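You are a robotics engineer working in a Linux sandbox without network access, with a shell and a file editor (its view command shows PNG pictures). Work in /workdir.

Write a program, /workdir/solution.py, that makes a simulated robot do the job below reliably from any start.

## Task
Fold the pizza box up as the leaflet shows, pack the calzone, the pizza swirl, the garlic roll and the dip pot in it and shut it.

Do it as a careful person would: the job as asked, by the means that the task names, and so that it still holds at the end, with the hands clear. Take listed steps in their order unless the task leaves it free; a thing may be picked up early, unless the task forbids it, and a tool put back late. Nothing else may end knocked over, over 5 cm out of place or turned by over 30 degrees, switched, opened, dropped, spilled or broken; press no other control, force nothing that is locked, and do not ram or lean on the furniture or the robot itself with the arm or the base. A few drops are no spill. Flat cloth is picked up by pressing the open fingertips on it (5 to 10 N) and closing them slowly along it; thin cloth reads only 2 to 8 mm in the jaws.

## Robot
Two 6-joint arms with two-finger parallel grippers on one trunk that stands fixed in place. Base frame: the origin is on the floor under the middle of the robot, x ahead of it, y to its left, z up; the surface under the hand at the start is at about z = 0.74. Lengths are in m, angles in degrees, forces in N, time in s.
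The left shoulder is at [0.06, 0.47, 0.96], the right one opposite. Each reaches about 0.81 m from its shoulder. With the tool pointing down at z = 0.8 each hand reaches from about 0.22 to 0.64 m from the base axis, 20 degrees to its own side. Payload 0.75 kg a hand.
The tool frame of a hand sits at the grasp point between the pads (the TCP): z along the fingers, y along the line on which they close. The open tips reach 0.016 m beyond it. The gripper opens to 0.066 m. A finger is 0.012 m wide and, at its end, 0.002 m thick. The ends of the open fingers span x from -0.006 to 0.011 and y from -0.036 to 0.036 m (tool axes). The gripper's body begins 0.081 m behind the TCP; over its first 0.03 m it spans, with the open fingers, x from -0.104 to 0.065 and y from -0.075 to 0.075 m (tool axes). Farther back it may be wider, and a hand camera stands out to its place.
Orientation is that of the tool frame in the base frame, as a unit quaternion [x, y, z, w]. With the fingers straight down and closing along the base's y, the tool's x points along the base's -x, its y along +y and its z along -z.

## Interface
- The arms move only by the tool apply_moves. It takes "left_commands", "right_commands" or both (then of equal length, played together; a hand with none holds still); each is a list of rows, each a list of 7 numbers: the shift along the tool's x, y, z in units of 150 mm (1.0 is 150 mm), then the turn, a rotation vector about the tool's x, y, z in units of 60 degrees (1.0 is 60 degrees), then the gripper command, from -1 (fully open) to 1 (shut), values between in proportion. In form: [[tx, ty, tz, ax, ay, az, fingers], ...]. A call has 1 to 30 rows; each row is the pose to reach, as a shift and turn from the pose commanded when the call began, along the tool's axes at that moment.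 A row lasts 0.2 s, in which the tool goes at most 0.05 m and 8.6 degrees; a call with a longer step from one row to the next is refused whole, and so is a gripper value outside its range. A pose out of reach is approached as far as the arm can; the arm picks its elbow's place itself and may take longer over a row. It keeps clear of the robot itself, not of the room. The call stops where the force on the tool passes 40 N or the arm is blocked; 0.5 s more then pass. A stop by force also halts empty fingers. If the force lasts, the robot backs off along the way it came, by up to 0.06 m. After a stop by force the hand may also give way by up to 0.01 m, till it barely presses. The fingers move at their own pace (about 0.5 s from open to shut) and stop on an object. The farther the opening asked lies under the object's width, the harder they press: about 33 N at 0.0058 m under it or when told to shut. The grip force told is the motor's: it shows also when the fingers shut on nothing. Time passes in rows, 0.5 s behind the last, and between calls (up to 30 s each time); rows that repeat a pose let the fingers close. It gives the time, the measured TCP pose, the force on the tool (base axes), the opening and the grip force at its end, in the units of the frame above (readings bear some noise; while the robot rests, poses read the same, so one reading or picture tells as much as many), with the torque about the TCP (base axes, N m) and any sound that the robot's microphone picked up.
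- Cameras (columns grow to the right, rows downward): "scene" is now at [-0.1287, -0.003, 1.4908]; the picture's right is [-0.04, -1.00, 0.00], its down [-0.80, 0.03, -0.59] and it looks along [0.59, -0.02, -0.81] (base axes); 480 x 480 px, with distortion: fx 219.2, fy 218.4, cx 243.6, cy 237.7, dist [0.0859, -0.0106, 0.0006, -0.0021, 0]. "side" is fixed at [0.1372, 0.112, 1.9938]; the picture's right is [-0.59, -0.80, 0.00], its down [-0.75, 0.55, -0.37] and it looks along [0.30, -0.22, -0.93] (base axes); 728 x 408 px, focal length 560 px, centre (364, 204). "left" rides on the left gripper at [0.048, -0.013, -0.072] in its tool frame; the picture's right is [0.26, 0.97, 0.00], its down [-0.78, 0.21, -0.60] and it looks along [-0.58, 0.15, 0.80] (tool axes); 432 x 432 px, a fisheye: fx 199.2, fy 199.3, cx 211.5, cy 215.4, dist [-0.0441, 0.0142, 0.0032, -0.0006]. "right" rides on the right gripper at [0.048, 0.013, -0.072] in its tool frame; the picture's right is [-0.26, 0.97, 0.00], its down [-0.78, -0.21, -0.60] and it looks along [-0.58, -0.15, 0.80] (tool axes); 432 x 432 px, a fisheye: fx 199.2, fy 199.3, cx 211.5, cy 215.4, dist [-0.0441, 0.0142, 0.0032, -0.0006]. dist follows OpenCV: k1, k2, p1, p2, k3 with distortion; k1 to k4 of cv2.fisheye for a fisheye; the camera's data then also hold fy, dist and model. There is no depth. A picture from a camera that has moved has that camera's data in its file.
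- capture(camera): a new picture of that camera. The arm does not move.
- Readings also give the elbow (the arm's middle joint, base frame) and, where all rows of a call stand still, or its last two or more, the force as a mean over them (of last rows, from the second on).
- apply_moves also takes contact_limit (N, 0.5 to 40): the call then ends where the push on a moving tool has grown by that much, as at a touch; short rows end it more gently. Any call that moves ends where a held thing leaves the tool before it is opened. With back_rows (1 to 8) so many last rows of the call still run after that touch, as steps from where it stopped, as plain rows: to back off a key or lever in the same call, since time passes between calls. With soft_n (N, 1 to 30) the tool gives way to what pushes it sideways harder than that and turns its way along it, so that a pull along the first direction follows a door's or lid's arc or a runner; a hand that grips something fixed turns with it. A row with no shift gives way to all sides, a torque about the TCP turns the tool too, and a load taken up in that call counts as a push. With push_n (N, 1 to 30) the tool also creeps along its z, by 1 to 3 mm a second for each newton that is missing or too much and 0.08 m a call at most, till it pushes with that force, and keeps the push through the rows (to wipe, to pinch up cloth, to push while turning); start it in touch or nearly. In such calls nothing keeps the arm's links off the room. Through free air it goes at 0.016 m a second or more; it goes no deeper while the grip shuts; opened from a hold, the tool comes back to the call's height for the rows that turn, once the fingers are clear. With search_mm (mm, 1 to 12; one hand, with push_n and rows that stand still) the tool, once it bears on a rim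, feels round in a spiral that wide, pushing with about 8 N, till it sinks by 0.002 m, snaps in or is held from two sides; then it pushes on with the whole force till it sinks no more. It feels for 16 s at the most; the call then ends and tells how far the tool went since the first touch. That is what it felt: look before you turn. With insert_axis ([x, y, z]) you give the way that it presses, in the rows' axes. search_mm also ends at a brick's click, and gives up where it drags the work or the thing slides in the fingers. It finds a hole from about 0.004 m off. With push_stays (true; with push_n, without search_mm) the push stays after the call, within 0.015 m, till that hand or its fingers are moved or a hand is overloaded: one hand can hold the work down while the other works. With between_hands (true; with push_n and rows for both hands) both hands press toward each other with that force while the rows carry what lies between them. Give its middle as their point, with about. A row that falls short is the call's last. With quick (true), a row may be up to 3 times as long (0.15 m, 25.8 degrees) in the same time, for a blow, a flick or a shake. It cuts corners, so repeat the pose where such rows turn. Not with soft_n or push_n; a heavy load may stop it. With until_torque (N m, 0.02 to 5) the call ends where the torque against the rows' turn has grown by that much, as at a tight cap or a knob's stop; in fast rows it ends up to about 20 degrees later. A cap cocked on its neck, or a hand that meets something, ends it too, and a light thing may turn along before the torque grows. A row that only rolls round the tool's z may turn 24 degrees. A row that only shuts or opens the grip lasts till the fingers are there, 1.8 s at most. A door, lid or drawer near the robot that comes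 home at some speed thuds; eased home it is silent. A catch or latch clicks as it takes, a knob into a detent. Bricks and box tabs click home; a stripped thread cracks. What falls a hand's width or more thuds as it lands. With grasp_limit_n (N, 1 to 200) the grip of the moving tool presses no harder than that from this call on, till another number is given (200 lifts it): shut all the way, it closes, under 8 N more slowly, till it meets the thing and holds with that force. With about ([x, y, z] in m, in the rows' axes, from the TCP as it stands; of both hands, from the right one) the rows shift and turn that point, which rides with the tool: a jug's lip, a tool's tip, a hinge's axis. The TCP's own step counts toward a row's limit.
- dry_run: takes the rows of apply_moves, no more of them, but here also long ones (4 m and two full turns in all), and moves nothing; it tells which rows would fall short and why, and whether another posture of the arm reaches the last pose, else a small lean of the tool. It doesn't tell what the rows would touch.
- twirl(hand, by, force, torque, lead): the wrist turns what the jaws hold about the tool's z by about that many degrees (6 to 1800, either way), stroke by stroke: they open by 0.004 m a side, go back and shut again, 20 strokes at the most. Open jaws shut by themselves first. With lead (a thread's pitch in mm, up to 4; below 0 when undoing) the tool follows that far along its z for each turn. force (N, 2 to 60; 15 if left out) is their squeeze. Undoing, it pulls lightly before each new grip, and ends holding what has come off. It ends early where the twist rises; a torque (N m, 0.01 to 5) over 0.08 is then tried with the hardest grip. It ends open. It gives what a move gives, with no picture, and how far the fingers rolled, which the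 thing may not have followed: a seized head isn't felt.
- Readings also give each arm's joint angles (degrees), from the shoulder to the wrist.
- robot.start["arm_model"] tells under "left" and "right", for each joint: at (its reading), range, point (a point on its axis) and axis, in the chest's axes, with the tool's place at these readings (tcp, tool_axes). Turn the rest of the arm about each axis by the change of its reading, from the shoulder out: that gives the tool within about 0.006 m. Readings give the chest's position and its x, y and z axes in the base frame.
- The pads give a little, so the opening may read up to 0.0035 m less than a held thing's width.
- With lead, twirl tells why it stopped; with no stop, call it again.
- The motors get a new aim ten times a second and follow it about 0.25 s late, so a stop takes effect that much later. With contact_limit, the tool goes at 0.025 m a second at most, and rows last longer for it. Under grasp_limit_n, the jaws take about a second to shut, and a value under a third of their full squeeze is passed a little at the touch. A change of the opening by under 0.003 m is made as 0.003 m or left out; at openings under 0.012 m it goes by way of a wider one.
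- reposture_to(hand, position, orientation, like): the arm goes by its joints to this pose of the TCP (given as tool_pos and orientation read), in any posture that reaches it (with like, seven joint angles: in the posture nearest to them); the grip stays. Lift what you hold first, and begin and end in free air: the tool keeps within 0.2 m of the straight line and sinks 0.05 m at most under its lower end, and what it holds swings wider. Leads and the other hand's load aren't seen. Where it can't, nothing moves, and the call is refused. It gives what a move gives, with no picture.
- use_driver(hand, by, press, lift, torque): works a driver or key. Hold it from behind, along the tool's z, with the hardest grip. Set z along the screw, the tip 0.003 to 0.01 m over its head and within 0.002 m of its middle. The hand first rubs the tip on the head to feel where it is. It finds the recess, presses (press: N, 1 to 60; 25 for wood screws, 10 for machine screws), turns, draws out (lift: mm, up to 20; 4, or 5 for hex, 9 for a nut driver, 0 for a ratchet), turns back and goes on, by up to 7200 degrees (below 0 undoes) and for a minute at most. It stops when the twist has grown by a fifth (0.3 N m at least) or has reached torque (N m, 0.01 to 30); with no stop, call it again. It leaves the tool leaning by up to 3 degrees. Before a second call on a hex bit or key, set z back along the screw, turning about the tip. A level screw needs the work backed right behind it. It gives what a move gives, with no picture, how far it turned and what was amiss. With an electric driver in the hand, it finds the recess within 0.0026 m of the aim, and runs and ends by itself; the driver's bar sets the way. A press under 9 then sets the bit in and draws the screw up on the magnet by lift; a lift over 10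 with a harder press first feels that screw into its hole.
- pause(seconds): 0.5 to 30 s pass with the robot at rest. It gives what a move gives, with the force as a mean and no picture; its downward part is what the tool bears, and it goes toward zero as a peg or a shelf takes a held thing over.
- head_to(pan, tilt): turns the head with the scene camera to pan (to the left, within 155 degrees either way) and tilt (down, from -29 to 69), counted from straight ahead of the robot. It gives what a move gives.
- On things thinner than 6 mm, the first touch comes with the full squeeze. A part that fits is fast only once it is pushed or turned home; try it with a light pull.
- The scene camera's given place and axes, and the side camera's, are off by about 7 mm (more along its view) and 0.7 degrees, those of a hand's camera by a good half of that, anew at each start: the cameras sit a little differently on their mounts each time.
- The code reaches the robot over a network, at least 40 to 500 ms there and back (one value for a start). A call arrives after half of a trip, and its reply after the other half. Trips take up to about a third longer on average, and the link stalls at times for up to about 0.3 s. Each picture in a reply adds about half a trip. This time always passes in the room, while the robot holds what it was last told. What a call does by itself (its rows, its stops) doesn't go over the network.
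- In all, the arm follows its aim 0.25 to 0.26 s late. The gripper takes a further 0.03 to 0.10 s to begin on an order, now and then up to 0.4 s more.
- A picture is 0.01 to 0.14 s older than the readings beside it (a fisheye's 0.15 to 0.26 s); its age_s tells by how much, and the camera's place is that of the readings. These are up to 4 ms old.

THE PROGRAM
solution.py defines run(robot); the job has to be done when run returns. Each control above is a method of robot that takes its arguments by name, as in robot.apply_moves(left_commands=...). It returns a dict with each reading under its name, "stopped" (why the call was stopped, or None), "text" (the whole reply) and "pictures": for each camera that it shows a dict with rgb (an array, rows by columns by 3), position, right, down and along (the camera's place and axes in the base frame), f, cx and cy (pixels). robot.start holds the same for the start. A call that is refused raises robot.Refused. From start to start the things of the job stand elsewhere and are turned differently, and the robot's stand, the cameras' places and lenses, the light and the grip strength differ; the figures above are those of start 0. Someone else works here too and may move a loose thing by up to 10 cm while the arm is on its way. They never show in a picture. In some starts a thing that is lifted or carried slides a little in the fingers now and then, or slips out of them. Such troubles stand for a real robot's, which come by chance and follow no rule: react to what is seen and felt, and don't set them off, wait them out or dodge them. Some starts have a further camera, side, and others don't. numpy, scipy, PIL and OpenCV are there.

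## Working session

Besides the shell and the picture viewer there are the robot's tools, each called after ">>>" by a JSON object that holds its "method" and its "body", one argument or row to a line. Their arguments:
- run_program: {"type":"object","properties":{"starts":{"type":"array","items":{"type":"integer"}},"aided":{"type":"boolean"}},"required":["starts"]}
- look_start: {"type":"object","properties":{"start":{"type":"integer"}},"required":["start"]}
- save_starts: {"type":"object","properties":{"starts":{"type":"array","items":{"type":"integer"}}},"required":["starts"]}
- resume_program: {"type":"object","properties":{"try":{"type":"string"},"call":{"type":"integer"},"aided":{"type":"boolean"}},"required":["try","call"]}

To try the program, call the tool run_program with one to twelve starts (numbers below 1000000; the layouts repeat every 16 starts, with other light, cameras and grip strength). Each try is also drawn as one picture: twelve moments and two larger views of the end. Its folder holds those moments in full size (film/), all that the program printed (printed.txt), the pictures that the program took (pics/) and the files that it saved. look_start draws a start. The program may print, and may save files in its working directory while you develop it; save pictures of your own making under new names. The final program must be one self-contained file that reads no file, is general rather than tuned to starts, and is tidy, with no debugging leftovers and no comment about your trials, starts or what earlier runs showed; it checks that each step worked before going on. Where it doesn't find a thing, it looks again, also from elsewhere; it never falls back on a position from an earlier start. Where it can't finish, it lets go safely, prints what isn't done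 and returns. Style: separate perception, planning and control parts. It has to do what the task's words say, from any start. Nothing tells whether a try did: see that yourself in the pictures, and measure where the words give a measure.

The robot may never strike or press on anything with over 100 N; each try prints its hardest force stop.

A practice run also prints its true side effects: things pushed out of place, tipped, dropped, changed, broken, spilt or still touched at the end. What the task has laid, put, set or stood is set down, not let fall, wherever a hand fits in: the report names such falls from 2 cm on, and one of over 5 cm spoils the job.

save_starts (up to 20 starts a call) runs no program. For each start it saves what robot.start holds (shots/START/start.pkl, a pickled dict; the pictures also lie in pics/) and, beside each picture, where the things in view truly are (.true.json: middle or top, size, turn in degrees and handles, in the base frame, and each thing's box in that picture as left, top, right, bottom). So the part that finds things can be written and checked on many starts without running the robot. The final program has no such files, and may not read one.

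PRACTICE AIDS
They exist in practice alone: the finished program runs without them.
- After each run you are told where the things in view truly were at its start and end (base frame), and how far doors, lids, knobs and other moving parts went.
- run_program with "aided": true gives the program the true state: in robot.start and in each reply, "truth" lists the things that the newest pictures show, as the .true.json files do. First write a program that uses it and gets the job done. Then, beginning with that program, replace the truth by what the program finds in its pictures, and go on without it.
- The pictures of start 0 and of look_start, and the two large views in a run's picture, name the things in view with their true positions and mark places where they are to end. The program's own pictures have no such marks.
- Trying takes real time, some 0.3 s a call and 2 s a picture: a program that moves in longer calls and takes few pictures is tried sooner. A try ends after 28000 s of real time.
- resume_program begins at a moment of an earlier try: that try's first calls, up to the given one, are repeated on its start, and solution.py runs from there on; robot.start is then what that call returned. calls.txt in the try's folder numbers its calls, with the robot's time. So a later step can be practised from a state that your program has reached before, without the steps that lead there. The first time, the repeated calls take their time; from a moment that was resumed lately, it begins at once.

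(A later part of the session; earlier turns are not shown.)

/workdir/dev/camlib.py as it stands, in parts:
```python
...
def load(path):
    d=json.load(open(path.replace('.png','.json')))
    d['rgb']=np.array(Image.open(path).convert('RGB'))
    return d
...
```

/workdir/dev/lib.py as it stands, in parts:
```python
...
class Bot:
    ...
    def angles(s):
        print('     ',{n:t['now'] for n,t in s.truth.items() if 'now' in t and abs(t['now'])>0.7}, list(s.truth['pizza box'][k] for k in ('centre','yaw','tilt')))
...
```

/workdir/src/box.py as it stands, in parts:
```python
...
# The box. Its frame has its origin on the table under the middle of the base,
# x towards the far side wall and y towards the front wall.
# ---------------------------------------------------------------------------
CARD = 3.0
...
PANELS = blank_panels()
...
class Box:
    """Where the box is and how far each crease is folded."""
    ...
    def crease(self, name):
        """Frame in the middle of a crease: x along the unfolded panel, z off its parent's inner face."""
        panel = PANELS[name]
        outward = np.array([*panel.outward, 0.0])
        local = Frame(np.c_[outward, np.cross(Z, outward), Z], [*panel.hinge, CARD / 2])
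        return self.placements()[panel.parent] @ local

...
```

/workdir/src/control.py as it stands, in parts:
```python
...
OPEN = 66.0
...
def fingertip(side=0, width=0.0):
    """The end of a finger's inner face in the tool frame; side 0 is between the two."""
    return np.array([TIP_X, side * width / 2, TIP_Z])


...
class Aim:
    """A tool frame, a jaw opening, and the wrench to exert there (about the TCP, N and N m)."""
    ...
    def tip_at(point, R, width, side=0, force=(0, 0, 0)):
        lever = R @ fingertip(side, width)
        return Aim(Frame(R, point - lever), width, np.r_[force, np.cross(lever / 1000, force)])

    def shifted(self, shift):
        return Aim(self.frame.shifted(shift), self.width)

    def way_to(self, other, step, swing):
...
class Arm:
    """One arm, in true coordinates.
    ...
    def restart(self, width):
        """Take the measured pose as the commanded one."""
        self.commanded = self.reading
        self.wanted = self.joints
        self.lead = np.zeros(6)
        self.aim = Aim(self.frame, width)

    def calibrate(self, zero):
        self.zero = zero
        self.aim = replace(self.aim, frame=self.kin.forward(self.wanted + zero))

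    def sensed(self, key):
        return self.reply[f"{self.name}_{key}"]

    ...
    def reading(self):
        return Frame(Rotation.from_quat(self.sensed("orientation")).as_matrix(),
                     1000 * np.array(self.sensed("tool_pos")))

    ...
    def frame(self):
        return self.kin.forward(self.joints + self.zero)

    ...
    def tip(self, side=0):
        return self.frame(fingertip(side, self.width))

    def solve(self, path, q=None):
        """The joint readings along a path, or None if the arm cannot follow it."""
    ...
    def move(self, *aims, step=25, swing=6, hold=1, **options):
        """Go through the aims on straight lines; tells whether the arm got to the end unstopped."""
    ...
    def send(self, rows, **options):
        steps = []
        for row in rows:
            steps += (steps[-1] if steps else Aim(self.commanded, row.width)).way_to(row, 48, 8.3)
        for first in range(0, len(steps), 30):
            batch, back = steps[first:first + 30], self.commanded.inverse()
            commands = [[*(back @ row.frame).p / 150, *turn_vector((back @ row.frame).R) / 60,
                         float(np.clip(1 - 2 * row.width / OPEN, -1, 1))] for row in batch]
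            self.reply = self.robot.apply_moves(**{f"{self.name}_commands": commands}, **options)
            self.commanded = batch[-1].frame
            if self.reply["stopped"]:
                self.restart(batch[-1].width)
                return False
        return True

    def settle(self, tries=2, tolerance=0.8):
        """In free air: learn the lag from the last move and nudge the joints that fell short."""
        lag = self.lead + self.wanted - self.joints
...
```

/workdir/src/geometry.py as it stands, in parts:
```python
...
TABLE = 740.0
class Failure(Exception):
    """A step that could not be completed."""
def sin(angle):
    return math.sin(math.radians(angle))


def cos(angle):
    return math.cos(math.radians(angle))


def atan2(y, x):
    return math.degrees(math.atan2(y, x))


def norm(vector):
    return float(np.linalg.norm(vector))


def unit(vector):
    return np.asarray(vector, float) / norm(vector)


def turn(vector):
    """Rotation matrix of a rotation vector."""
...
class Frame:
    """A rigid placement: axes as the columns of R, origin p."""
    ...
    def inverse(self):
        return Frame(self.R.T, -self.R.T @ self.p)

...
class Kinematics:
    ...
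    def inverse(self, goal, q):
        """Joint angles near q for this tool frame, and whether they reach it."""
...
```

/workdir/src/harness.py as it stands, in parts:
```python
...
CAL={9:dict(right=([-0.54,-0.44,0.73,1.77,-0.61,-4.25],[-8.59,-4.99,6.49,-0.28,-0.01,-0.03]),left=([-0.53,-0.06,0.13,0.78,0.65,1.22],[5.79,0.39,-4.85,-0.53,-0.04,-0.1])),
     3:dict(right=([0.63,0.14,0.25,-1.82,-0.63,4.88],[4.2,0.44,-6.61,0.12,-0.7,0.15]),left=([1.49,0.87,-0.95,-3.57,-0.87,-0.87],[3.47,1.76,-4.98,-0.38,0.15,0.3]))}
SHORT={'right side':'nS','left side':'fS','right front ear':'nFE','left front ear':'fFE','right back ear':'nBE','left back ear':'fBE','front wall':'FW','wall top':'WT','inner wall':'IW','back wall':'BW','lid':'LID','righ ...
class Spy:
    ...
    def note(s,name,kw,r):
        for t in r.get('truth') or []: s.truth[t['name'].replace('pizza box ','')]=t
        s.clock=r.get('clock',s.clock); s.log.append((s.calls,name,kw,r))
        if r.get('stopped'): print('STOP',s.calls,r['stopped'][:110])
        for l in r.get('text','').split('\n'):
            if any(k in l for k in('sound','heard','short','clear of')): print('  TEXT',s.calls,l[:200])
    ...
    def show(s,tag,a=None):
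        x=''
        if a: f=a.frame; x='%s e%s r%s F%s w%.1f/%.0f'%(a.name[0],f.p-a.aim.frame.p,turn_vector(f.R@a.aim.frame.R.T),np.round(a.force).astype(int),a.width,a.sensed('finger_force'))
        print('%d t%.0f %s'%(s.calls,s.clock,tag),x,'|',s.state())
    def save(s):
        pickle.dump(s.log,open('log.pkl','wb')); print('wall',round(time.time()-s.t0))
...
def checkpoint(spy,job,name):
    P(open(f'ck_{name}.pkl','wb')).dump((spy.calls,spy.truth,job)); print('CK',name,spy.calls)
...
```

>>> {"method": "resume_program", "body": {
  "try": "019_start9",
  "call": 242,
  "aided": true
}}

```text
start 9: the program ran to its end; ended at 533 s after 54 calls; force stops 0; side effects: none; picture: runs/020_start9/film.png
truly, at the start (base frame, m): pizza box middle [0.403, -0.21, 0.741], turned 172.0 degrees; calzone middle [0.349, 0.12, 0.762], turned -84.0 degrees; pizza box inside top [0.403, -0.211, 0.743], turned 172.0 degrees; pizza swirl middle [0.429, 0.12, 0.76], turned -50.0 degrees; garlic roll middle [0.509, 0.121, 0.762], turned -90.0 degrees; dip pot middle [0.587, 0.122, 0.762], turned -80.0 degrees; cooling board middle [0.469, 0.121, 0.745], turned -90.0 degrees; folded class t-shirt middle [0.426, 0.323, 0.791], turned -90.0 degrees; pizza box right front ear middle [0.307, -0.072, 0.741], turned to -0.0 degrees (shut 90.0, open 0.0); folded class t-shirt middle [0.428, 0.33, 0.771], turned -89.0 degrees; pizza box right side middle [0.289, -0.193, 0.741], turned to 0.0 degrees (shut 90.0, open 0.0); pizza box inner wall middle [0.429, -0.036, 0.741], turned to 0.0 degrees (shut 90.0, open 0.0); folded class t-shirt middle [0.416, 0.324, 0.75], turned -91.0 degrees; pizza box wall top middle [0.425, -0.063, 0.741], turned to -0.0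 degrees (shut 90.0, open 0.0); pizza box front wall middle [0.421, -0.09, 0.741], turned to -0.0 degrees (shut 90.0, open 0.0); pizza box right back ear middle [0.272, -0.312, 0.741], turned to 0.0 degrees (shut 90.0, open 0.0)
truly, at the end (base frame, m): pizza box middle [0.453, -0.235, 0.742], turned 172.0 degrees; calzone middle [0.349, 0.12, 0.762], turned -84.0 degrees; pizza box inside top [0.453, -0.237, 0.743], turned 172.0 degrees; pizza swirl middle [0.429, 0.12, 0.76], turned -50.0 degrees; garlic roll middle [0.509, 0.121, 0.762], turned -90.0 degrees; dip pot middle [0.587, 0.122, 0.762], turned -80.0 degrees; pizza box right side middle [0.356, -0.221, 0.765], turned to 75.5 degrees (shut 90.0, open 0.0); pizza box right back ear middle [0.339, -0.34, 0.765], turned to -0.1 degrees (shut 90.0, open 0.0); pizza box right front ear middle [0.374, -0.1, 0.765], turned to -0.7 degrees (shut 90.0, open 0.0); pizza box back wall middle [0.435, -0.354, 0.742], turned to -0.1 degrees (shut 90.0, open 0.0); pizza box front wall middle [0.47, -0.116, 0.742], turned to 0.2 degrees (shut 90.0, open 0.0); pizza box wall top middle [0.474, -0.088, 0.742], turned to 3.4 degrees (shut 90.0, open 0.0); pizza box inner wall middle [0.478, -0.062, 0.744], turned to 0.4 degrees (shut 90.0, open 0.0); pizza box left side middle [0.567, -0.252, 0.744], turned to 5.4 degrees (shut 90.0, open 0.0); pizza box right lid wing middle [0.313, -0.457, 0.746], turned to 12.5 degrees (shut 90.0, open 0.0); pizza box left back ear middle [0.549, -0.371, 0.744], turned to 0.2 degrees (shut 90.0, open 0.0)
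truly, parts that move: pizza box right front ear turns from 90 (shut) to 0 (open) degrees: -0 at the start, -0.7 to -0 on the way, -0.7 at the end; pizza box right side turns from 90 (shut) to 0 (open) degrees: 0 at the start, 0 to 131.4 on the way, 75.5 at the end; pizza box inner wall turns from 90 (shut) to 0 (open) degrees: 0 at the start, 0 to 0.5 on the way, 0.4 at the end; pizza box wall top turns from 90 (shut) to 0 (open) degrees: -0 at the start, -0 to 3.5 on the way, 3.4 at the end; pizza box front wall turns from 90 (shut) to 0 (open) degrees: -0 at the start, -0 to 0.4 on the way, 0.2 at the end; pizza box right back ear turns from 90 (shut) to 0 (open) degrees: 0 at the start, -0.1 to 0.2 on the way, -0.1 at the end; pizza box lid flap turns from 90 (shut) to 0 (open) degrees: 3.6 at the start, 3.6 to 3.6 on the way, 3.6 at the end; pizza box lid turns from 90 (shut) to 0 (open) degrees: 0 at the start, 0 to 0 on the way, -0 at the end
229 742 yaw -6 tilt 0
262 t417 squeezed r e[-4.3  2.2 -1. ] r[0.1 0.7 0.2] F[-9 -5 11] w2.0/30 | FL=4 fW=9 nW=12 nS=90 WT=3 fS=5 box 443 -228 741 yaw -6 tilt 0
263 t419 over r e[1.7 1.1 0.7] r[ 0.1 -0.4  0.1] F[-8 -5  5] w2.0/30 | FL=4 fW=9 nW=12 nS=101 WT=3 fS=5 box 450 -229 744 yaw -6 tilt 1
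264 t450 held r e[2.9 1.5 0.1] r[ 0.1 -0.3 -0.1] F[-4 -2  3] w2.0/30 | FL=4 fW=9 nW=12 nS=102 WT=3 fS=5 box 451 -229 743 yaw -6 tilt 1
265 t452 back r e[-0.7 -1.7 -2.3] r[-0.1  0.1 -0.2] F[ 5  5 -7] w2.0/30 | FL=4 fW=9 nW=12 nS=74 WT=3 fS=5 box 446 -233 742 yaw -6 tilt 0
267 t455 left r e[-1.3  0.4 -1.4] r[-0.1  0.4  0. ] F[ 0 -1 -6] w39.8/0 | FL=4 fW=9 nW=12 nS=58 WT=3 fS=5 box 450 -232 742 yaw -7 tilt 0
273 t465 squeezed r e[-4.2  0.4 -1. ] r[-0.1  0.1  0.3] F[-9 -6 11] w2.0/30 | FL=4 fW=9 nW=12 nS=90 WT=3 fS=5 box 447 -230 741 yaw -7 tilt 0
274 t468 over r e[1.  2.2 1.7] r[-0.2 -0.7 -0.1] F[-10  -5   6] w2.0/30 | FL=4 fW=9 nW=12 nS=117 WT=3 fS=5 box 455 -230 743 yaw -7 tilt 1
275 t471 back r e[-0.1 -1.2 -1.8] r[-0.3  0.2 -0.3] F[ 7  6 -6] w2.0/30 | FL=4 fW=9 nW=12 nS=75 WT=3 fS=5 box 451 -233 742 yaw -7 tilt 0
277 t474 left r e[-0.9  0.3 -0.9] r[-0.2  0.3  0.3] F[ 0  0 -7] w39.8/0 | FL=4 fW=9 nW=12 nS=63 WT=3 fS=5 box 452 -233 742 yaw -8 tilt 0
281 t481 squeezed r e[-4.   0.9 -0.9] r[-0.2  0.4  0.3] F[-9 -5 11] w2.0/30 | FL=4 fW=9 nW=12 nS=90 WT=3 fS=5 box 449 -232 741 yaw -8 tilt 0
282 t485 over r e[2.1 2.  0. ] r[-0.1 -1.1  0.3] F[-4 -1  5] w2.0/30 | FL=4 fW=9 nW=12 nS=130 WT=3 fS=5 box 458 -232 742 yaw -8 tilt 0
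283 t489 back r e[-0.2 -0.8 -1.8] r[-0.   0.4 -0.1] F[ 5  5 -5] w2.0/30 | FL=4 fW=9 nW=12 nS=75 WT=3 fS=5 box 452 -235 742 yaw -8 tilt 0
285 t492 left r e[-0.9 -0.4 -0.9] r[ 0.   0.3 -0.1] F[ 0  0 -6] w39.8/0 | FL=4 fW=9 nW=12 nS=70 WT=3 fS=5 box 452 -235 742 yaw -8 tilt 0
291 t502 squeezed r e[-2.8 -0.3 -1.1] r[0.  0.5 0. ] F[-8 -5 10] w2.0/30 | FL=4 fW=9 nW=12 nS=90 WT=3 fS=5 box 450 -234 741 yaw -8 tilt 0
292 t505 over r e[2.4 3.2 3.1] r[-0.3 -1.3  0. ] F[-9 -3 10] w2.4/29 | FL=4 fW=9 nW=12 nS=128 WT=3 fS=5 box 459 -231 744 yaw -8 tilt 1
293 t526 held r e[ 2.   1.4 -0.4] r[-0.1 -0.4  0.2] F[-5 -2  5] w2.0/30 | FL=4 fW=9 nW=12 nS=131 WT=3 fS=5 box 458 -232 742 yaw -8 tilt 0
294 t530 back r e[ 0.1 -0.6 -2.5] r[-0.   0.4 -0.3] F[ 5  6 -6] w2.0/30 | FL=4 fW=9 nW=12 nS=76 WT=3 fS=5 box 453 -235 742 yaw -8 tilt 0
296 t532 left r e[-1.4 -0.9 -2.3] r[ 0.1  0.1 -0.1] F[-1 -2 -7] w39.8/0 | FL=4 fW=9 nW=12 nS=76 WT=3 fS=5 box 453 -235 742 yaw -8 tilt 0
wall 93
```

```bash
cd /workdir; cat > src/aided.py <<'EOF'
from box import *
from harness import *
TN={'near side':'right side','far side':'left side','near front ear':'right front ear','far front ear':'left front ear','near back ear':'right back ear','far back ear':'left back ear','near wing':'right lid wing','far wing':'left lid wing','flap':'lid flap'}
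def now(spy,name): return spy.truth.get(TN.get(name,name),{}).get('now',0.)
def truebox(spy):
    t=spy.truth['pizza box']; c=1000*np.array(t['centre']); yaw=t['yaw']+180
    fresh={x['name'].replace('pizza box ',''):x for x in spy.log[-1][3].get('truth') or []}
    a,b=[fresh.get(n) for n in('right side','left side')]
    if a and b:
        d=np.array(b['pivot'])-a['pivot']; y2=atan2(d[1],d[0]); yaw+=np.clip((y2-yaw+180)%360-180,-.5,.5)
    b=Box(Frame(turn(Z*yaw),[c[0],c[1],TABLE]))
    for n in b.angles: b.angles[n]=now(spy,n)
    return b
EOF
cat > src/skills.py <<'EOF'
from control import *
from box import *

DOWN = np.diag([-1.0, 1.0, -1.0])


def pointing(z, y):
    z = unit(z); y = unit(y - z * (y @ z))
    return np.c_[np.cross(y, z), y, z]


class Straddle:
    """The hand astride a crease: the inner finger on the parent panel's side, the outer one on the flap's."""

    def __init__(self, arm, crease, length, outer):
        self.arm, self.crease, self.length, self.outer = arm, crease, length, outer

    def orientation(self, lean):
        return self.crease.R @ turn(-Y * lean) @ pointing(-Z, self.outer * X)

    def standing(self, inside, lean, width, height=0.0, press=0.0, push=0.0):
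        aim = Aim.tip_at(self.crease([-inside, 0, CARD / 2 + height]), self.orientation(lean), width, -self.outer, -Z * press)
        force = -push * self.crease.R[:, 0]
        aim.wrench += np.r_[force, np.cross(aim.frame.R @ fingertip(self.outer, width) / 1000, force)]
        return aim

    def on_flap(self, angle, radius, lean, width, side, press=0.0):
        """One fingertip on its face of the flap (side 1 is the outer one)."""
        point = self.crease(turn(-Y * angle) @ [radius, 0, -side * CARD / 2])
        return Aim.tip_at(point, self.orientation(lean), width, side * self.outer, -Z * press)

    def lever(self, angle, report=lambda: None):
        arm, flat = self.arm, angle < 2.5
        reach = self.length * cos(angle) + CARD / 2 * sin(angle)
        inside = min(16, OPEN - 4.5 - reach)
        width = reach + inside + 4.5
        lean = -atan2(CARD, width) if angle < 8 else -1.5
        press, grip, push = (27, 20, 8) if flat else (16, 10, 2)
        arm.reach(self.standing(inside, lean, width, 12 + self.length * sin(angle)))
        arm.reach(self.standing(inside, lean, width, 6), step=10)
        arm.move(self.standing(inside, lean, width), self.standing(inside, lean, width, press=12), step=3)
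        floor = self.length + 1 if angle < 10 else 20
        arm.move(replace(self.standing(inside, lean, width, -1, press, push), width=floor), hold=4, grasp_limit_n=grip); report()
        inside = arm.width - reach
        stands = -self.crease.inverse()(arm.tip(-self.outer))[0]
        self.crease = self.crease.shifted(self.crease.R[:, 0] * (inside - stands))
        for lean in (0, 3, 7, 11, 15, 20, 25, 30) if flat else (6, 14, 22, 30):
            aim = self.standing(inside, lean, arm.width, -1, press * (1 - lean / 100), push)
            ok = arm.move(replace(aim, width=floor), swing=1.5 if flat else 2.7, hold=0); report()
            if not ok or arm.width < floor + 0.7:
                break
        width = min(OPEN, max(arm.width + 14, 50))
        arm.move(self.standing(inside, lean, arm.width, 1), hold=0)
        arm.move(self.standing(inside, lean, width, 2), self.standing(inside, lean / 2, width, 8), step=4, hold=0)
        arm.move(self.standing(inside, 0, width, 15 + self.length))

    def pinch(self, angle, depth, lean):
        arm, radius = self.arm, self.length - depth
        gap = lambda a: CARD + depth * sin(abs(90 + lean - a))
        around = self.on_flap(angle, radius, lean, gap(angle) + 20, -1)
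        around = around.shifted(-10 * self.outer * around.frame.R[:, 1])
        arm.reach(around.shifted(-around.frame.R[:, 2] * (depth + 15)))
        arm.reach(around, step=12)
        closing = [self.on_flap(a, radius, lean, gap(a) + 4, -1) for a in np.linspace(angle, 90 + lean, 5)]
        arm.move(*closing, replace(self.on_flap(90 + lean, radius, lean, CARD, -1), width=0), hold=3, grasp_limit_n=200)

    def swing(self, angles, depth, most_lean, press):
        way = []
        for angle in angles:
            lean = min(angle - 90, most_lean)
            gap = depth * sin(angle - 90 - lean)
            aim = self.on_flap(angle, self.length - depth, lean, CARD + gap, 1, press)
            way.append(aim if gap > 2 else replace(aim, width=0))
        return self.arm.move(*way)
EOF
cat > solution.py <<'EOF'
import sys; sys.path.insert(0,'/workdir/src')
from skills import *
from aided import *
def levers(spy,arm,name,outer,goal=45):
    for k in range(7):
        b=truebox(spy); ang=b.angles[name]
        if ang>goal: return
        s=Straddle(arm,b.crease(name),PANELS[name].length,outer); out=[]
        s.lever(ang,lambda: out.append('%.0f:%.1f/%.0f/%.0f'%(now(spy,name),arm.width,arm.sensed('finger_force'),arm.force[2])))
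        print('   ',' '.join(out)); spy.show('lever '+name)
def over(spy,arm,name,outer,goal,depth=20,most=55):
    b=truebox(spy); s=Straddle(arm,b.crease(name),PANELS[name].length,outer)
    s.pinch(b.angles[name],depth,-12); spy.show('pinched',arm)
    last=78
    for a in (100,120,135,145,goal):
        s.swing(np.linspace(last,a,4)[1:],depth,most,4+(a-78)/8); spy.show('over %d'%a,arm); last=a
    s.swing(np.linspace(last,86,10)[1:],depth,most,2)
    arm.move(replace(arm.aim,width=24),hold=2); arm.move(arm.aim.shifted(Z*40)); spy.show('left',arm)
def run(robot):
    spy=Spy(robot); A={h:Arm(spy,h) for h in('left','right')}
    for h in A: A[h].calibrate(np.array(CAL[9][h][0]))
    spy.capture(camera='side'); R=A['right']
    spy.note('x',{},{'truth':robot.start['truth']})
    levers(spy,R,'far side',-1); levers(spy,R,'near side',1)
    checkpoint(spy,(A['left'],R),'a')
    over(spy,R,'far side',-1,155)
    over(spy,R,'near side',1,160)
    checkpoint(spy,(A['left'],R),'b')
    spy.save()
EOF
python3 - <<'EOF'
import sys; sys.path.insert(0,'/workdir/src')
from skills import *
import pickle, json
st=pickle.load(open('/workdir/shots/9/start.pkl','rb'))
class R: start=st
a=Arm(R,'right')
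for x,y in ((370,-200),(400,-210),(370,-250),(370,-120)):
  b=Box(Frame(turn(Z*0),[x,y,740]))
  for n,o in (('far side',-1),('near side',1)):
        s=Straddle(a,b.crease(n),48,o); path=[a.aim]; r=[]
        for ang in (78,100,120,135,145,155):
            path+=path[-1].way_to(s.on_flap(ang,28,ang-90,3,1),20,5); q=a.solve(path); r.append(None if q is None else np.round(q[-1][3:]).astype(int))
        print(x,y,n,*r)
EOF
```

```text
370 -200 far side [  6  73 -61] [ -9  43 -47] [-54  26   1] [-97  33  48] [-110   45   65] [-116   58   75]
370 -200 near side [-21  30 -14] [ 10  49 -51] [ 19  70 -62] [ 24  86 -66] [ 27  97 -66] [ 30 107 -66]
400 -210 far side [  6  77 -63] [ -8  45 -51] [-50  25  -6] [-99  31  46] [-114   42   64] [-121   56   75]
400 -210 near side [-20  30 -20] [  9  51 -54] [ 18  73 -64] [ 22  90 -66] [ 25 101 -66] [ 28 112 -65]
370 -250 far side [  6  69 -66] [ -9  38 -52] [-62  21   5] [-111   32   59] [-122   46   74] [-126   60   83]
370 -250 near side [-23  25 -16] [  9  45 -56] [ 17  67 -67] [ 21  83 -71] [ 23  94 -71] [ 25 104 -72]
370 -120 far side [  7  83 -54] [ -9  52 -40] [-43  35  -5] [-78  37  33] [-94  45  50] [-103   56   62]
370 -120 near side [-18  39 -12] [ 10  55 -43] [ 22  76 -54] [ 28  92 -57] [ 33 103 -56] None
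```

>>> {"method": "run_program", "body": {
  "starts": [9],
  "aided": true
}}

```text
start 9: the program ran to its end; ended at 317 s after 229 calls; force stops 0; side effects: none; picture: runs/021_start9/film.png
truly, at the start (base frame, m): pizza box middle [0.403, -0.21, 0.741], turned 172.0 degrees; calzone middle [0.349, 0.12, 0.762], turned -84.0 degrees; pizza box inside top [0.403, -0.211, 0.743], turned 172.0 degrees; pizza swirl middle [0.429, 0.12, 0.76], turned -50.0 degrees; garlic roll middle [0.509, 0.121, 0.762], turned -90.0 degrees; dip pot middle [0.587, 0.122, 0.762], turned -80.0 degrees; cooling board middle [0.469, 0.121, 0.745], turned -90.0 degrees; folded class t-shirt middle [0.426, 0.323, 0.791], turned -90.0 degrees; pizza box right front ear middle [0.307, -0.072, 0.741], turned to -0.0 degrees (shut 90.0, open 0.0); folded class t-shirt middle [0.428, 0.33, 0.771], turned -89.0 degrees; pizza box right side middle [0.289, -0.193, 0.741], turned to 0.0 degrees (shut 90.0, open 0.0); pizza box inner wall middle [0.429, -0.036, 0.741], turned to 0.0 degrees (shut 90.0, open 0.0); folded class t-shirt middle [0.416, 0.324, 0.75], turned -91.0 degrees; pizza box wall top middle [0.425, -0.063, 0.741], turned to -0.0 degrees (shut 90.0, open 0.0); pizza box front wall middle [0.421, -0.09, 0.741], turned to -0.0 degrees (shut 90.0, open 0.0); pizza box right back ear middle [0.272, -0.312, 0.741], turned to 0.0 degrees (shut 90.0, open 0.0)
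truly, at the end (base frame, m): pizza box middle [0.263, -0.125, 0.741], turned 162.0 degrees; calzone middle [0.349, 0.126, 0.762], turned -85.0 degrees; pizza box inside top [0.262, -0.127, 0.743], turned 162.0 degrees; pizza swirl middle [0.429, 0.125, 0.76], turned -51.0 degrees; garlic roll middle [0.509, 0.124, 0.762], turned -91.0 degrees; dip pot middle [0.587, 0.123, 0.762], turned -81.0 degrees; pizza box inner wall middle [0.317, 0.041, 0.742], turned to 0.1 degrees (shut 90.0, open 0.0); pizza box wall top middle [0.309, 0.015, 0.742], turned to 0.2 degrees (shut 90.0, open 0.0); cooling board middle [0.469, 0.125, 0.745], turned -91.0 degrees; folded class t-shirt middle [0.426, 0.323, 0.791], turned -90.0 degrees; pizza box front wall middle [0.3, -0.011, 0.742], turned to 0.1 degrees (shut 90.0, open 0.0); pizza box right front ear middle [0.191, 0.027, 0.742], turned to 0.3 degrees (shut 90.0, open 0.0); folded class t-shirt middle [0.428, 0.33, 0.771], turned -89.0 degrees; pizza box left front ear middle [0.411, -0.045, 0.742], turned to 0.4 degrees (shut 90.0, open 0.0); folded class t-shirt middle [0.416, 0.324, 0.75], turned -91.0 degrees; pizza box right side middle [0.153, -0.089, 0.742], turned to 0.2 degrees (shut 90.0, open 0.0)
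truly, parts that move: pizza box right front ear turns from 90 (shut) to 0 (open) degrees: -0 at the start, -0 to 0.6 on the way, 0.3 at the end; pizza box right side turns from 90 (shut) to 0 (open) degrees: 0 at the start, 0 to 0.2 on the way, 0.2 at the end; pizza box inner wall turns from 90 (shut) to 0 (open) degrees: 0 at the start, 0 to 0.1 on the way, 0.1 at the end; pizza box wall top turns from 90 (shut) to 0 (open) degrees: -0 at the start, -0.1 to 0.2 on the way, 0.2 at the end; pizza box front wall turns from 90 (shut) to 0 (open) degrees: -0 at the start, -0 to 0.4 on the way, 0.1 at the end; pizza box right back ear turns from 90 (shut) to 0 (open) degrees: 0 at the start, 0 to 0.3 on the way, 0.3 at the end; pizza box left side turns from 90 (shut) to 0 (open) degrees: 0 at the start, 0 to 11.6 on the way, 0 at the end; pizza box left front ear turns from 90 (shut) to 0 (open) degrees: -0 at the start, -0 to 0.4 on the way, 0.4 at the end
0 degrees)
  TEXT 218 right hand out of reach, approached as far as the arm can: row 1 (row 1: joint 4, 6 at its end (1 is at the shoulder); short by 0.044 m and 8.0 degrees)
  TEXT 219 right hand out of reach, approached as far as the arm can: row 1 (row 1: joint 4, 6 at its end (1 is at the shoulder); short by 0.024 m and 8.0 degrees)
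  TEXT 220 right hand out of reach, approached as far as the arm can: row 2 (row 2: joint 1, 4 at its end (1 is at the shoulder); short by 0.038 m and 7.0 degrees)
  TEXT 221 right hand out of reach, approached as far as the arm can: row 1 (row 1: joint 1, 4 at its end (1 is at the shoulder); short by 0.01 m and 5.0 degrees)
221 t309 pinched r e[-438.  -415.7  515.7] r[-145.3  -92.9  -45.7] F[-1 -1  3] w24.1/0 |  box 263 -125 741 yaw -18 tilt 0
  TEXT 222 right hand out of reach, approached as far as the arm can: row 1 (row 1: joint 1, 4 at its end (1 is at the shoulder); short by 0.003 m and 4.0 degrees)
222 t310 over 100 r e[-454.7 -410.9  514.5] r[141.1  83.   22.6] F[0 0 3] w0.0/23 |  box 263 -125 741 yaw -18 tilt 0
  TEXT 223 right hand out of reach, approached as far as the arm can: row 1 (row 1: joint 1, 4 at its end (1 is at the shoulder); short by 0.005 m and 3.0 degrees)
223 t310 over 120 r e[-470.4 -406.   518.6] r[132.4  70.9   4. ] F[-4  1  2] w0.0/24 |  box 263 -125 741 yaw -18 tilt 0
  TEXT 224 right hand out of reach, approached as far as the arm can: row 1 (row 1: joint 1, 4 at its end (1 is at the shoulder); short by 0.008 m and 4.0 degrees)
224 t311 over 135 r e[-479.2 -403.2  525.4] r[124.6  62.4  -9.2] F[-4 -1  2] w0.0/23 |  box 263 -125 741 yaw -18 tilt 0
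  TEXT 225 right hand out of reach, approached as far as the arm can: row 1 (row 1: joint 1, 4 at its end (1 is at the shoulder); short by 0.006 m and 3.0 degrees)
225 t312 over 145 r e[-483.9 -403.6  531.1] r[119.   57.1 -17.1] F[-2 -1  1] w0.0/23 |  box 263 -125 741 yaw -18 tilt 0
  TEXT 226 right hand out of reach, approached as far as the arm can: row 1 (row 1: joint 1, 4 at its end (1 is at the shoulder); short by 0.006 m and 1.0 degrees)
226 t313 over 160 r e[-491.2 -400.2  538.8] r[118.8  56.2 -16.6] F[-2 -1  0] w0.0/24 |  box 263 -125 741 yaw -18 tilt 0
  TEXT 227 right hand out of reach, approached as far as the arm can: row 3 (row 3: joint 4 at its end (1 is at the shoulder); short by 0.003 m and 3.0 degrees)
229 t317 left r e[-414.8 -437.4  421. ] r[149.4  93.   35. ] F[-2 -1  4] w24.1/0 |  box 263 -125 741 yaw -18 tilt 0
CK b 229
wall 159
```

```bash
cd /workdir; grep -v TEXT runs/021_start9/printed.txt | cut -c1-170 | head -34; grep TEXT runs/021_start9/printed.txt | head -3 | cut -c1-220
```

```text
    0:54.4/14/22 1:51.3/6/17 4:51.3/5/16 8:51.3/5/15 12:51.0/4/14 0:48.3/0/15
17 t24 lever far side  |  box 388 -199 741 yaw -10 tilt 0
    0:53.0/12/21 1:50.7/4/15 4:50.3/3/14 7:50.3/3/15 10:50.3/3/14 0:47.9/0/15
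33 t45 lever far side  |  box 371 -188 741 yaw -11 tilt 0
    -0:52.0/8/20 0:50.3/3/14 3:50.0/3/16 7:50.0/2/14 0:48.3/0/16
48 t64 lever far side  |  box 351 -178 742 yaw -13 tilt 0
    0:52.7/9/24 1:50.3/2/15 4:50.3/2/14 7:50.3/2/13 0:48.6/0/14
63 t83 lever far side  |  box 330 -164 741 yaw -14 tilt 0
    0:53.7/13/23 1:50.0/3/14 3:50.0/2/12 7:50.0/2/14 0:48.3/0/14
78 t102 lever far side  |  box 309 -151 741 yaw -16 tilt 0
    0:57.1/15/23 1:50.7/4/13 4:50.3/4/14 8:50.3/3/14 10:50.3/3/14 0:47.9/0/14
94 t123 lever far side  |  box 286 -138 742 yaw -17 tilt 0
    1:53.0/12/23 1:50.3/3/13 4:50.0/3/12 7:50.0/2/12 0:47.9/0/12
106 t140 lever far side  |  box 263 -125 741 yaw -18 tilt 0
    0:49.0/0/1 0:49.0/0/2
118 t156 lever near side  |  box 263 -125 741 yaw -18 tilt 0
    0:49.0/0/0 0:49.0/0/2
131 t182 lever near side  |  box 263 -125 741 yaw -18 tilt 0
    0:49.3/0/3 0:49.3/0/-5
144 t201 lever near side  |  box 263 -125 741 yaw -18 tilt 0
    0:49.3/0/-5 0:49.3/0/-9
156 t229 lever near side  |  box 263 -125 741 yaw -18 tilt 0
    0:49.0/0/13 0:49.0/0/10
169 t245 lever near side  |  box 263 -125 741 yaw -18 tilt 0
    0:49.0/0/12 0:49.0/0/10
184 t262 lever near side  |  box 263 -125 741 yaw -18 tilt 0
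    0:49.0/0/6 0:49.0/0/6
197 t281 lever near side  |  box 263 -125 741 yaw -18 tilt 0
CK a 197
205 t290 pinched r e[-637.2 -389.6  605.5] r[133.2  95.2  18.3] F[-4 -1  1] w23.8/0 |  box 263 -125 741 yaw -18 tilt 0
206 t292 over 100 r e[-621.8 -393.9  605.2] r[-137.9 -105.5  -38.9] F[-2 -1 -1] w0.0/23 |  box 263 -125 741 yaw -18 tilt 0
207 t293 over 120 r e[-608.  -398.2  610.4] r[-119.   -97.2  -51. ] F[-2  0 -1] w0.0/24 |  box 263 -125 741 yaw -18 tilt 0
208 t294 over 135 r e[-599.3 -401.   617.5] r[-104.8  -90.2  -58.2] F[ 1  0 -2] w0.0/24 |  box 263 -125 741 yaw -18 tilt 0
209 t294 over 145 r e[-594.5 -402.5  623.4] r[-95.3 -85.2 -62.2] F[ 0  0 -2] w0.0/23 |  box 263 -125 741 yaw -18 tilt 0
  TEXT 107 right hand out of reach, approached as far as the arm can: row 8 (row 8: the arm would meet the robot's body; short by 0.021 m and 0.0 degrees)
  TEXT 108 right hand out of reach, approached as far as the arm can: row 1 (row 1: the arm would meet the robot's body; short by 0.047 m and 0.0 degrees)
  TEXT 109 right hand out of reach, approached as far as the arm can: row 1 (row 1: the arm would meet the robot's body; short by 0.046 m and 0.0 degrees)
```

```bash
cd /workdir; python3 - <<'EOF'
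import re
s=open('src/control.py').read()
s=s.replace('''            if self.reply["stopped"]:
                self.restart(batch[-1].width)
                return False
''','''            if self.reply["stopped"]:
                self.restart(batch[-1].width)
                return False
            if "out of reach" in self.reply["text"] and norm(self.reading.p - self.commanded.p) > 15:
                self.restart(batch[-1].width)
                raise Failure(f"the {self.name} arm fell short")
''')
open('src/control.py','w').write(s)
EOF
cat > solution.py <<'EOF'
import sys; sys.path.insert(0,'/workdir/src')
from skills import *
from aided import *
def trial(spy,arm,name,outer,press,grip,push,share,calls,swing):
    b=truebox(spy); L=PANELS[name].length; s=Straddle(arm,b.crease(name),L,outer); inside=min(16,62-L); width=L+inside+4
    lean=-atan2(3,width); print('trial',name,press,grip,push,share,calls,swing)
    def aim(lean,width,press,push,share):
        a=s.standing(inside,lean,width,-1,press*(1-share),push); f=-Z*press*share
        a.wrench+=np.r_[f,np.cross(a.frame.R@fingertip(outer,width)/1000,f)]; return a
    arm.reach(s.standing(inside,lean,width,14)); arm.reach(s.standing(inside,lean,width,6),step=10)
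    arm.move(s.standing(inside,lean,width),aim(lean,width,12,0,.3),step=3)
    out=[]
    def rep():
        A=s.crease.inverse()(arm.tip(outer)); th=now(spy,name)+(now(spy,'wall top') if name=='inner wall' else 0)
        out.append('%.0f:%.1f/%.0f n%.1f'%(th,arm.width-L,arm.sensed('finger_force'),-A[0]*sin(th)+A[2]*cos(th)))
    arm.move(replace(aim(lean,width,press,push,share),width=L+1),hold=3,grasp_limit_n=grip)
    inside=arm.width-L; stands=-s.crease.inverse()(arm.tip(-outer))[0]
    s.crease=s.crease.shifted(s.crease.R[:,0]*(inside-stands)); rep()
    for lean in calls:
        ok=arm.move(replace(aim(lean,arm.width,press*(1-lean/150),push,0),width=L+1),swing=swing,hold=0); rep()
        if arm.width<L+1.5 or not ok: break
    print('   ',' '.join(out))
    width=min(OPEN,arm.width+14)
    arm.move(s.standing(inside,lean,arm.width,1),s.standing(inside,lean,width,2),s.standing(inside,lean/2,width,8),step=4,hold=0)
    arm.move(s.standing(inside,0,width,40)); spy.show('left')
    return now(spy,name)>2
def run(robot):
    spy=Spy(robot); A={h:Arm(spy,h) for h in('left','right')}
    for h in A: A[h].calibrate(np.array(CAL[9][h][0]))
    spy.capture(camera='side'); R=A['right']
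    for name,outer in (('far side',-1),('near side',1),('flap',-1),('near wing',1),('far wing',-1),('inner wall',1)):
        top=20 if name=='far wing' else 30
        for p in ((24,12,2,.35,(10,20,top),3),(24,12,2,.35,(top,),4),(24,8,0,.35,(10,20,top),3)):
            try:
                if trial(spy,R,name,outer,*p): break
            except Failure as e: print(e); break
    spy.save()
EOF
```

```text
(no output)
```

>>> {"method": "run_program", "body": {
  "starts": [9],
  "aided": true
}}

```text
start 9: the program ran to its end; ended at 215 s after 144 calls; force stops 0; side effects: none; picture: runs/022_start9/film.png
truly, at the start (base frame, m): pizza box middle [0.403, -0.21, 0.741], turned 172.0 degrees; calzone middle [0.349, 0.12, 0.762], turned -84.0 degrees; pizza box inside top [0.403, -0.211, 0.743], turned 172.0 degrees; pizza swirl middle [0.429, 0.12, 0.76], turned -50.0 degrees; garlic roll middle [0.509, 0.121, 0.762], turned -90.0 degrees; dip pot middle [0.587, 0.122, 0.762], turned -80.0 degrees; cooling board middle [0.469, 0.121, 0.745], turned -90.0 degrees; folded class t-shirt middle [0.426, 0.323, 0.791], turned -90.0 degrees; pizza box right front ear middle [0.307, -0.072, 0.741], turned to -0.0 degrees (shut 90.0, open 0.0); folded class t-shirt middle [0.428, 0.33, 0.771], turned -89.0 degrees; pizza box right side middle [0.289, -0.193, 0.741], turned to 0.0 degrees (shut 90.0, open 0.0); pizza box inner wall middle [0.429, -0.036, 0.741], turned to 0.0 degrees (shut 90.0, open 0.0); folded class t-shirt middle [0.416, 0.324, 0.75], turned -91.0 degrees; pizza box wall top middle [0.425, -0.063, 0.741], turned to -0.0 degrees (shut 90.0, open 0.0); pizza box front wall middle [0.421, -0.09, 0.741], turned to -0.0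 degrees (shut 90.0, open 0.0); pizza box right back ear middle [0.272, -0.312, 0.741], turned to 0.0 degrees (shut 90.0, open 0.0)
truly, at the end (base frame, m): pizza box middle [0.427, -0.199, 0.742], turned 163.0 degrees; calzone middle [0.349, 0.12, 0.762], turned -84.0 degrees; pizza box inside top [0.427, -0.201, 0.743], turned 163.0 degrees; pizza swirl middle [0.429, 0.12, 0.76], turned -50.0 degrees; garlic roll middle [0.509, 0.121, 0.762], turned -90.0 degrees; dip pot middle [0.587, 0.122, 0.762], turned -80.0 degrees; pizza box left lid wing middle [0.458, -0.459, 0.742], turned to 0.2 degrees (shut 90.0, open 0.0); pizza box lid middle [0.358, -0.425, 0.741], turned to 0.0 degrees (shut 90.0, open 0.0); pizza box left back ear middle [0.502, -0.348, 0.742], turned to 0.1 degrees (shut 90.0, open 0.0); pizza box lid flap middle [0.326, -0.531, 0.746], turned to 14.1 degrees (shut 90.0, open 0.0); pizza box back wall middle [0.392, -0.315, 0.742], turned to -0.0 degrees (shut 90.0, open 0.0); pizza box right lid wing middle [0.256, -0.397, 0.742], turned to 0.4 degrees (shut 90.0, open 0.0); pizza box left side middle [0.538, -0.233, 0.742], turned to 0.1 degrees (shut 90.0, open 0.0); pizza box right back ear middle [0.282, -0.28, 0.742], turned to 0.3 degrees (shut 90.0, open 0.0); cooling board middle [0.469, 0.121, 0.745], turned -90.0 degrees; folded class t-shirt middle [0.426, 0.323, 0.791], turned -90.0 degrees
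truly, parts that move: pizza box right front ear turns from 90 (shut) to 0 (open) degrees: -0 at the start, -0 to 0.1 on the way, 0.1 at the end; pizza box right side turns from 90 (shut) to 0 (open) degrees: 0 at the start, 0 to 0.3 on the way, 0.3 at the end; pizza box inner wall turns from 90 (shut) to 0 (open) degrees: 0 at the start, 0 to 0 on the way, -0 at the end; pizza box wall top turns from 90 (shut) to 0 (open) degrees: -0 at the start, -0 to -0 on the way, -0 at the end; pizza box front wall turns from 90 (shut) to 0 (open) degrees: -0 at the start, -0 to 0.1 on the way, 0 at the end; pizza box right back ear turns from 90 (shut) to 0 (open) degrees: 0 at the start, 0 to 0.3 on the way, 0.3 at the end; pizza box left side turns from 90 (shut) to 0 (open) degrees: 0 at the start, 0 to 14.1 on the way, 0.1 at the end; pizza box left front ear turns from 90 (shut) to 0 (open) degrees: -0 at the start, -0 to 0.1 on the way, 0.1 at the end
trial far side 24 12 2 0.35 (10, 20, 30) 3
    0:11.1/11 n-2.0 14:10.0/11 n-1.4 0:0.2/0 n16.0
13 t20 left  |  box 404 -207 741 yaw -10 tilt 0
trial far side 24 12 2 0.35 (30,) 4
    0:11.1/12 n-1.9 0:0.2/0 n23.5
24 t36 left  |  box 402 -203 741 yaw -12 tilt 0
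trial far side 24 8 0 0.35 (10, 20, 30) 3
    0:11.4/5 n-2.2 0:1.5/0 n8.5 0:0.2/0 n16.8
36 t52 left  |  box 399 -203 741 yaw -11 tilt 0
trial near side 24 12 2 0.35 (10, 20, 30) 3
    0:13.1/10 n-2.3 0:0.5/0 n8.2
46 t68 left  |  box 401 -205 742 yaw -12 tilt 0
trial near side 24 12 2 0.35 (30,) 4
    0:14.5/10 n-2.6 0:1.5/0 n23.3
56 t83 left  |  box 403 -204 741 yaw -11 tilt 0
trial near side 24 8 0 0.35 (10, 20, 30) 3
    0:14.5/5 n-2.9 0:2.2/0 n9.0 0:0.5/0 n16.0
66 t97 left  |  box 403 -204 741 yaw -11 tilt 0
trial flap 24 12 2 0.35 (10, 20, 30) 3
    0:11.3/11 n-2.2 15:10.0/11 n0.1 27:8.9/11 n1.5 38:7.2/11 n3.2
79 t119 left  | FL=14 box 415 -205 742 yaw -13 tilt 0
trial near wing 24 12 2 0.35 (10, 20, 30) 3
    0:17.7/10 n-2.3 0:5.1/0 n8.2 0:-1.0/0 n13.7
91 t138 left  | FL=14 box 417 -207 742 yaw -13 tilt 0
trial near wing 24 12 2 0.35 (30,) 4
    0:17.3/11 n-1.9 0:0.7/0 n20.3
100 t152 left  | FL=14 box 417 -207 742 yaw -13 tilt 0
trial near wing 24 8 0 0.35 (10, 20, 30) 3
    0:18.7/8 n-2.0 0:1.7/1 n7.6 0:-1.0/0 n13.9
111 t168 left  | FL=14 box 418 -207 742 yaw -13 tilt 0
trial far wing 24 12 2 0.35 (10, 20, 20) 3
    0:14.9/10 n-1.5 0:5.1/1 n7.8 0:0.7/0 n14.7
123 t185 left  | FL=14 box 419 -204 742 yaw -14 tilt 0
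trial far wing 24 12 2 0.35 (20,) 4
    0:12.9/12 n-1.8 0:0.3/0 n14.0
133 t199 left  | FL=14 box 426 -201 742 yaw -16 tilt 0
trial far wing 24 8 0 0.35 (10, 20, 20) 3
    0:14.3/5 n-1.8 0:0.7/0 n7.1
144 t215 left  | FL=14 box 427 -199 742 yaw -17 tilt 0
trial inner wall 24 12 2 0.35 (10, 20, 30) 3
the right arm cannot reach [479. -37. 771.]
wall 107
```

```bash
cd /workdir; python3 - <<'EOF'
s=open('solution.py').read()
s=s.replace("for lean in calls:\n","for lean in calls:\n        if lean>100:\n            arm.reply=spy.pause(seconds=lean-100); rep(); lean=last; continue\n        last=lean\n")
s=s.replace("A=s.crease.inverse()(arm.tip(outer)); th","A=s.crease.inverse()(arm.tip(outer)); F=arm.force@s.crease.R; T=np.array(arm.sensed('torque'))@s.crease.R; th")
s=s.replace("out.append('%.0f:%.1f/%.0f n%.1f'%(th,arm.width-L,arm.sensed('finger_force'),-A[0]*sin(th)+A[2]*cos(th)))","out.append('%.0f:%.1f/%.0f n%.1f F%.0f,%.0f|'%(th,arm.width-L,arm.sensed('finger_force'),A[2]-L*sin(th),F[0],F[2]))")
s=s.replace("hold=3,grasp","hold=5,grasp")
s=s[:s.index("    for name,outer in")]+'''    slow=(0,2.5,5,7.5,10,12.5,15,17.5,20)
    for name,outer,p in (('far side',-1,(27,15,5,.35,(0,2,4,6,130),1.3)),('far side',-1,(27,15,5,.35,slow,1.3)),('near side',1,(27,15,5,.35,slow,1.3)),('flap',-1,(27,15,5,.35,slow,1.3)),('near wing',1,(27,15,5,.35,slow,1.3)),('far wing',-1,(27,15,5,.35,slow,1.3))):
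        try: trial(spy,R,name,outer,*p)
        except Failure as e: print(e)
    spy.save()
'''
open('solution.py','w').write(s)
EOF
```

```text
(no output)
```

>>> {"method": "run_program", "body": {
  "starts": [9],
  "aided": true
}}

```text
start 9: the program ran to its end; ended at 178 s after 108 calls; force stops 1, the hardest at 45 N; side effects: none; picture: runs/023_start9/film.png
truly, at the start (base frame, m): pizza box middle [0.403, -0.21, 0.741], turned 172.0 degrees; calzone middle [0.349, 0.12, 0.762], turned -84.0 degrees; pizza box inside top [0.403, -0.211, 0.743], turned 172.0 degrees; pizza swirl middle [0.429, 0.12, 0.76], turned -50.0 degrees; garlic roll middle [0.509, 0.121, 0.762], turned -90.0 degrees; dip pot middle [0.587, 0.122, 0.762], turned -80.0 degrees; cooling board middle [0.469, 0.121, 0.745], turned -90.0 degrees; folded class t-shirt middle [0.426, 0.323, 0.791], turned -90.0 degrees; pizza box right front ear middle [0.307, -0.072, 0.741], turned to -0.0 degrees (shut 90.0, open 0.0); folded class t-shirt middle [0.428, 0.33, 0.771], turned -89.0 degrees; pizza box right side middle [0.289, -0.193, 0.741], turned to 0.0 degrees (shut 90.0, open 0.0); pizza box inner wall middle [0.429, -0.036, 0.741], turned to 0.0 degrees (shut 90.0, open 0.0); folded class t-shirt middle [0.416, 0.324, 0.75], turned -91.0 degrees; pizza box wall top middle [0.425, -0.063, 0.741], turned to -0.0 degrees (shut 90.0, open 0.0); pizza box front wall middle [0.421, -0.09, 0.741], turned to -0.0 degrees (shut 90.0, open 0.0); pizza box right back ear middle [0.272, -0.312, 0.741], turned to 0.0 degrees (shut 90.0, open 0.0)
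truly, at the end (base frame, m): pizza box middle [0.412, -0.188, 0.742], turned 169.0 degrees; calzone middle [0.349, 0.12, 0.762], turned -84.0 degrees; pizza box inside top [0.411, -0.19, 0.743], turned 169.0 degrees; pizza swirl middle [0.429, 0.12, 0.76], turned -50.0 degrees; garlic roll middle [0.509, 0.121, 0.762], turned -90.0 degrees; dip pot middle [0.587, 0.122, 0.762], turned -80.0 degrees; pizza box left lid wing middle [0.468, -0.444, 0.743], turned to 5.8 degrees (shut 90.0, open 0.0); pizza box lid middle [0.365, -0.42, 0.741], turned to 0.0 degrees (shut 90.0, open 0.0); pizza box left back ear middle [0.501, -0.329, 0.742], turned to 0.1 degrees (shut 90.0, open 0.0); pizza box lid flap middle [0.343, -0.529, 0.743], turned to 5.0 degrees (shut 90.0, open 0.0); pizza box back wall middle [0.388, -0.307, 0.742], turned to -0.1 degrees (shut 90.0, open 0.0); pizza box right lid wing middle [0.261, -0.402, 0.745], turned to 10.2 degrees (shut 90.0, open 0.0); pizza box left side middle [0.525, -0.211, 0.742], turned to 0.2 degrees (shut 90.0, open 0.0); pizza box right back ear middle [0.275, -0.283, 0.744], turned to 0.2 degrees (shut 90.0, open 0.0); cooling board middle [0.469, 0.121, 0.745], turned -90.0 degrees; folded class t-shirt middle [0.426, 0.323, 0.791], turned -90.0 degrees
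truly, parts that move: pizza box right front ear turns from 90 (shut) to 0 (open) degrees: -0 at the start, -0 to 0.4 on the way, 0.3 at the end; pizza box right side turns from 90 (shut) to 0 (open) degrees: 0 at the start, 0 to 20.7 on the way, 4.6 at the end; pizza box inner wall turns from 90 (shut) to 0 (open) degrees: 0 at the start, 0 to 0 on the way, -0 at the end; pizza box wall top turns from 90 (shut) to 0 (open) degrees: -0 at the start, -0.1 to -0 on the way, -0.1 at the end; pizza box front wall turns from 90 (shut) to 0 (open) degrees: -0 at the start, -0 to 0.2 on the way, 0.2 at the end; pizza box right back ear turns from 90 (shut) to 0 (open) degrees: 0 at the start, 0 to 0.2 on the way, 0.2 at the end; pizza box left side turns from 90 (shut) to 0 (open) degrees: 0 at the start, 0 to 13.8 on the way, 0.2 at the end; pizza box left front ear turns from 90 (shut) to 0 (open) degrees: -0 at the start, -0 to 0.2 on the way, 0.2 at the end
trial far side 27 15 5 0.35 (0, 2, 4, 6, 130) 1.3
    0:9.0/13 n-2.5 F8,23| 3:8.0/13 n-2.3 F7,15| 5:7.7/13 n-2.4 F13,15| 6:6.6/13 n-2.2 F12,14| 8:6.3/11 n-2.3 F13,14| 8:6.0/11 n-2.2 F8,15|
16 t52 left  |  box 392 -205 742 yaw -9 tilt 0
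trial far side 27 15 5 0.35 (0, 2.5, 5, 7.5, 10, 12.5, 15, 17.5, 20) 1.3
    0:6.3/14 n-2.0 F8,19| 2:4.3/6 n-2.1 F10,15| 5:3.9/6 n-2.4 F12,14| 7:3.9/6 n-2.2 F12,14| 9:3.9/5 n-2.3 F12,14| 12:3.6/5 n-2.1 F12,14| 14:3.6/5 n-1.6 F11,14| 0:0.9/0 n11.1 F10,15|
33 t74 left  |  box 384 -201 741 yaw -10 tilt 0
trial near side 27 15 5 0.35 (0, 2.5, 5, 7.5, 10, 12.5, 15, 17.5, 20) 1.3
    0:11.1/14 n-2.8 F7,25| 4:9.7/13 n-2.7 F10,23| 6:9.7/13 n-2.7 F11,23| 9:9.4/13 n-2.8 F10,21| 11:8.3/14 n-2.3 F10,21| 13:8.3/14 n-2.0 F11,21| 16:8.0/14 n-2.2 F12,20| 18:7.7/13 n-2.3 F12,22| 21:7.7/14 n-2.1 F12,20| 5:0.9/0 n11.0 F10,19|
52 t100 left  | nS=5 box 394 -197 741 yaw -8 tilt 0
trial flap 27 15 5 0.35 (0, 2.5, 5, 7.5, 10, 12.5, 15, 17.5, 20) 1.3
    0:5.2/13 n-1.8 F11,24| 2:4.5/10 n-1.8 F8,17| 5:4.5/9 n-2.0 F6,15| 7:4.2/9 n-1.8 F8,15| 10:4.2/9 n-2.1 F7,18| 13:4.2/8 n-1.8 F8,20| 15:3.8/8 n-1.7 F9,21| 18:3.8/8 n-1.6 F9,24| 20:3.8/7 n-1.6 F11,24| 23:3.5/7 n-1.6 F10,25|
71 t126 left  | nS=5 FL=5 box 412 -189 741 yaw -11 tilt 0
trial near wing 27 15 5 0.35 (0, 2.5, 5, 7.5, 10, 12.5, 15, 17.5, 20) 1.3
    0:17.7/15 n-2.4 F7,28| 4:17.7/14 n-2.1 F11,23| 8:17.3/14 n-2.3 F11,22| 11:17.3/13 n-2.3 F13,25| 14:17.0/15 n-2.1 F14,25| 18:16.6/14 n-2.1 F15,26| 21:16.3/13 n-1.9 F17,30| 24:16.0/14 n-1.8 F16,28| 28:15.6/13 n-1.8 F18,30| 31:14.9/14 n-1.7 F17,30|
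STOP 89 stopped in row 2 (right hand): the force on the tool passed its limit at 45 N (the readings are from after the
90 t153 left  | nS=5 nW=10 FL=5 box 413 -189 742 yaw -11 tilt 0
trial far wing 27 15 5 0.35 (0, 2.5, 5, 7.5, 10, 12.5, 15, 17.5, 20) 1.3
    0:15.3/13 n-1.8 F0,23| 4:14.9/14 n-2.0 F12,16| 7:14.9/14 n-1.9 F12,16| 11:14.6/14 n-2.1 F12,16| 14:14.6/13 n-2.0 F13,16| 17:14.3/14 n-1.6 F13,15| 20:13.9/14 n-1.8 F11,16| 23:13.6/13 n-1.6 F12,15| 6:-0.4/0 n7.9 F2,15|
108 t178 left  | nS=5 fW=6 nW=10 FL=5 box 412 -188 742 yaw -11 tilt 0
wall 101
```

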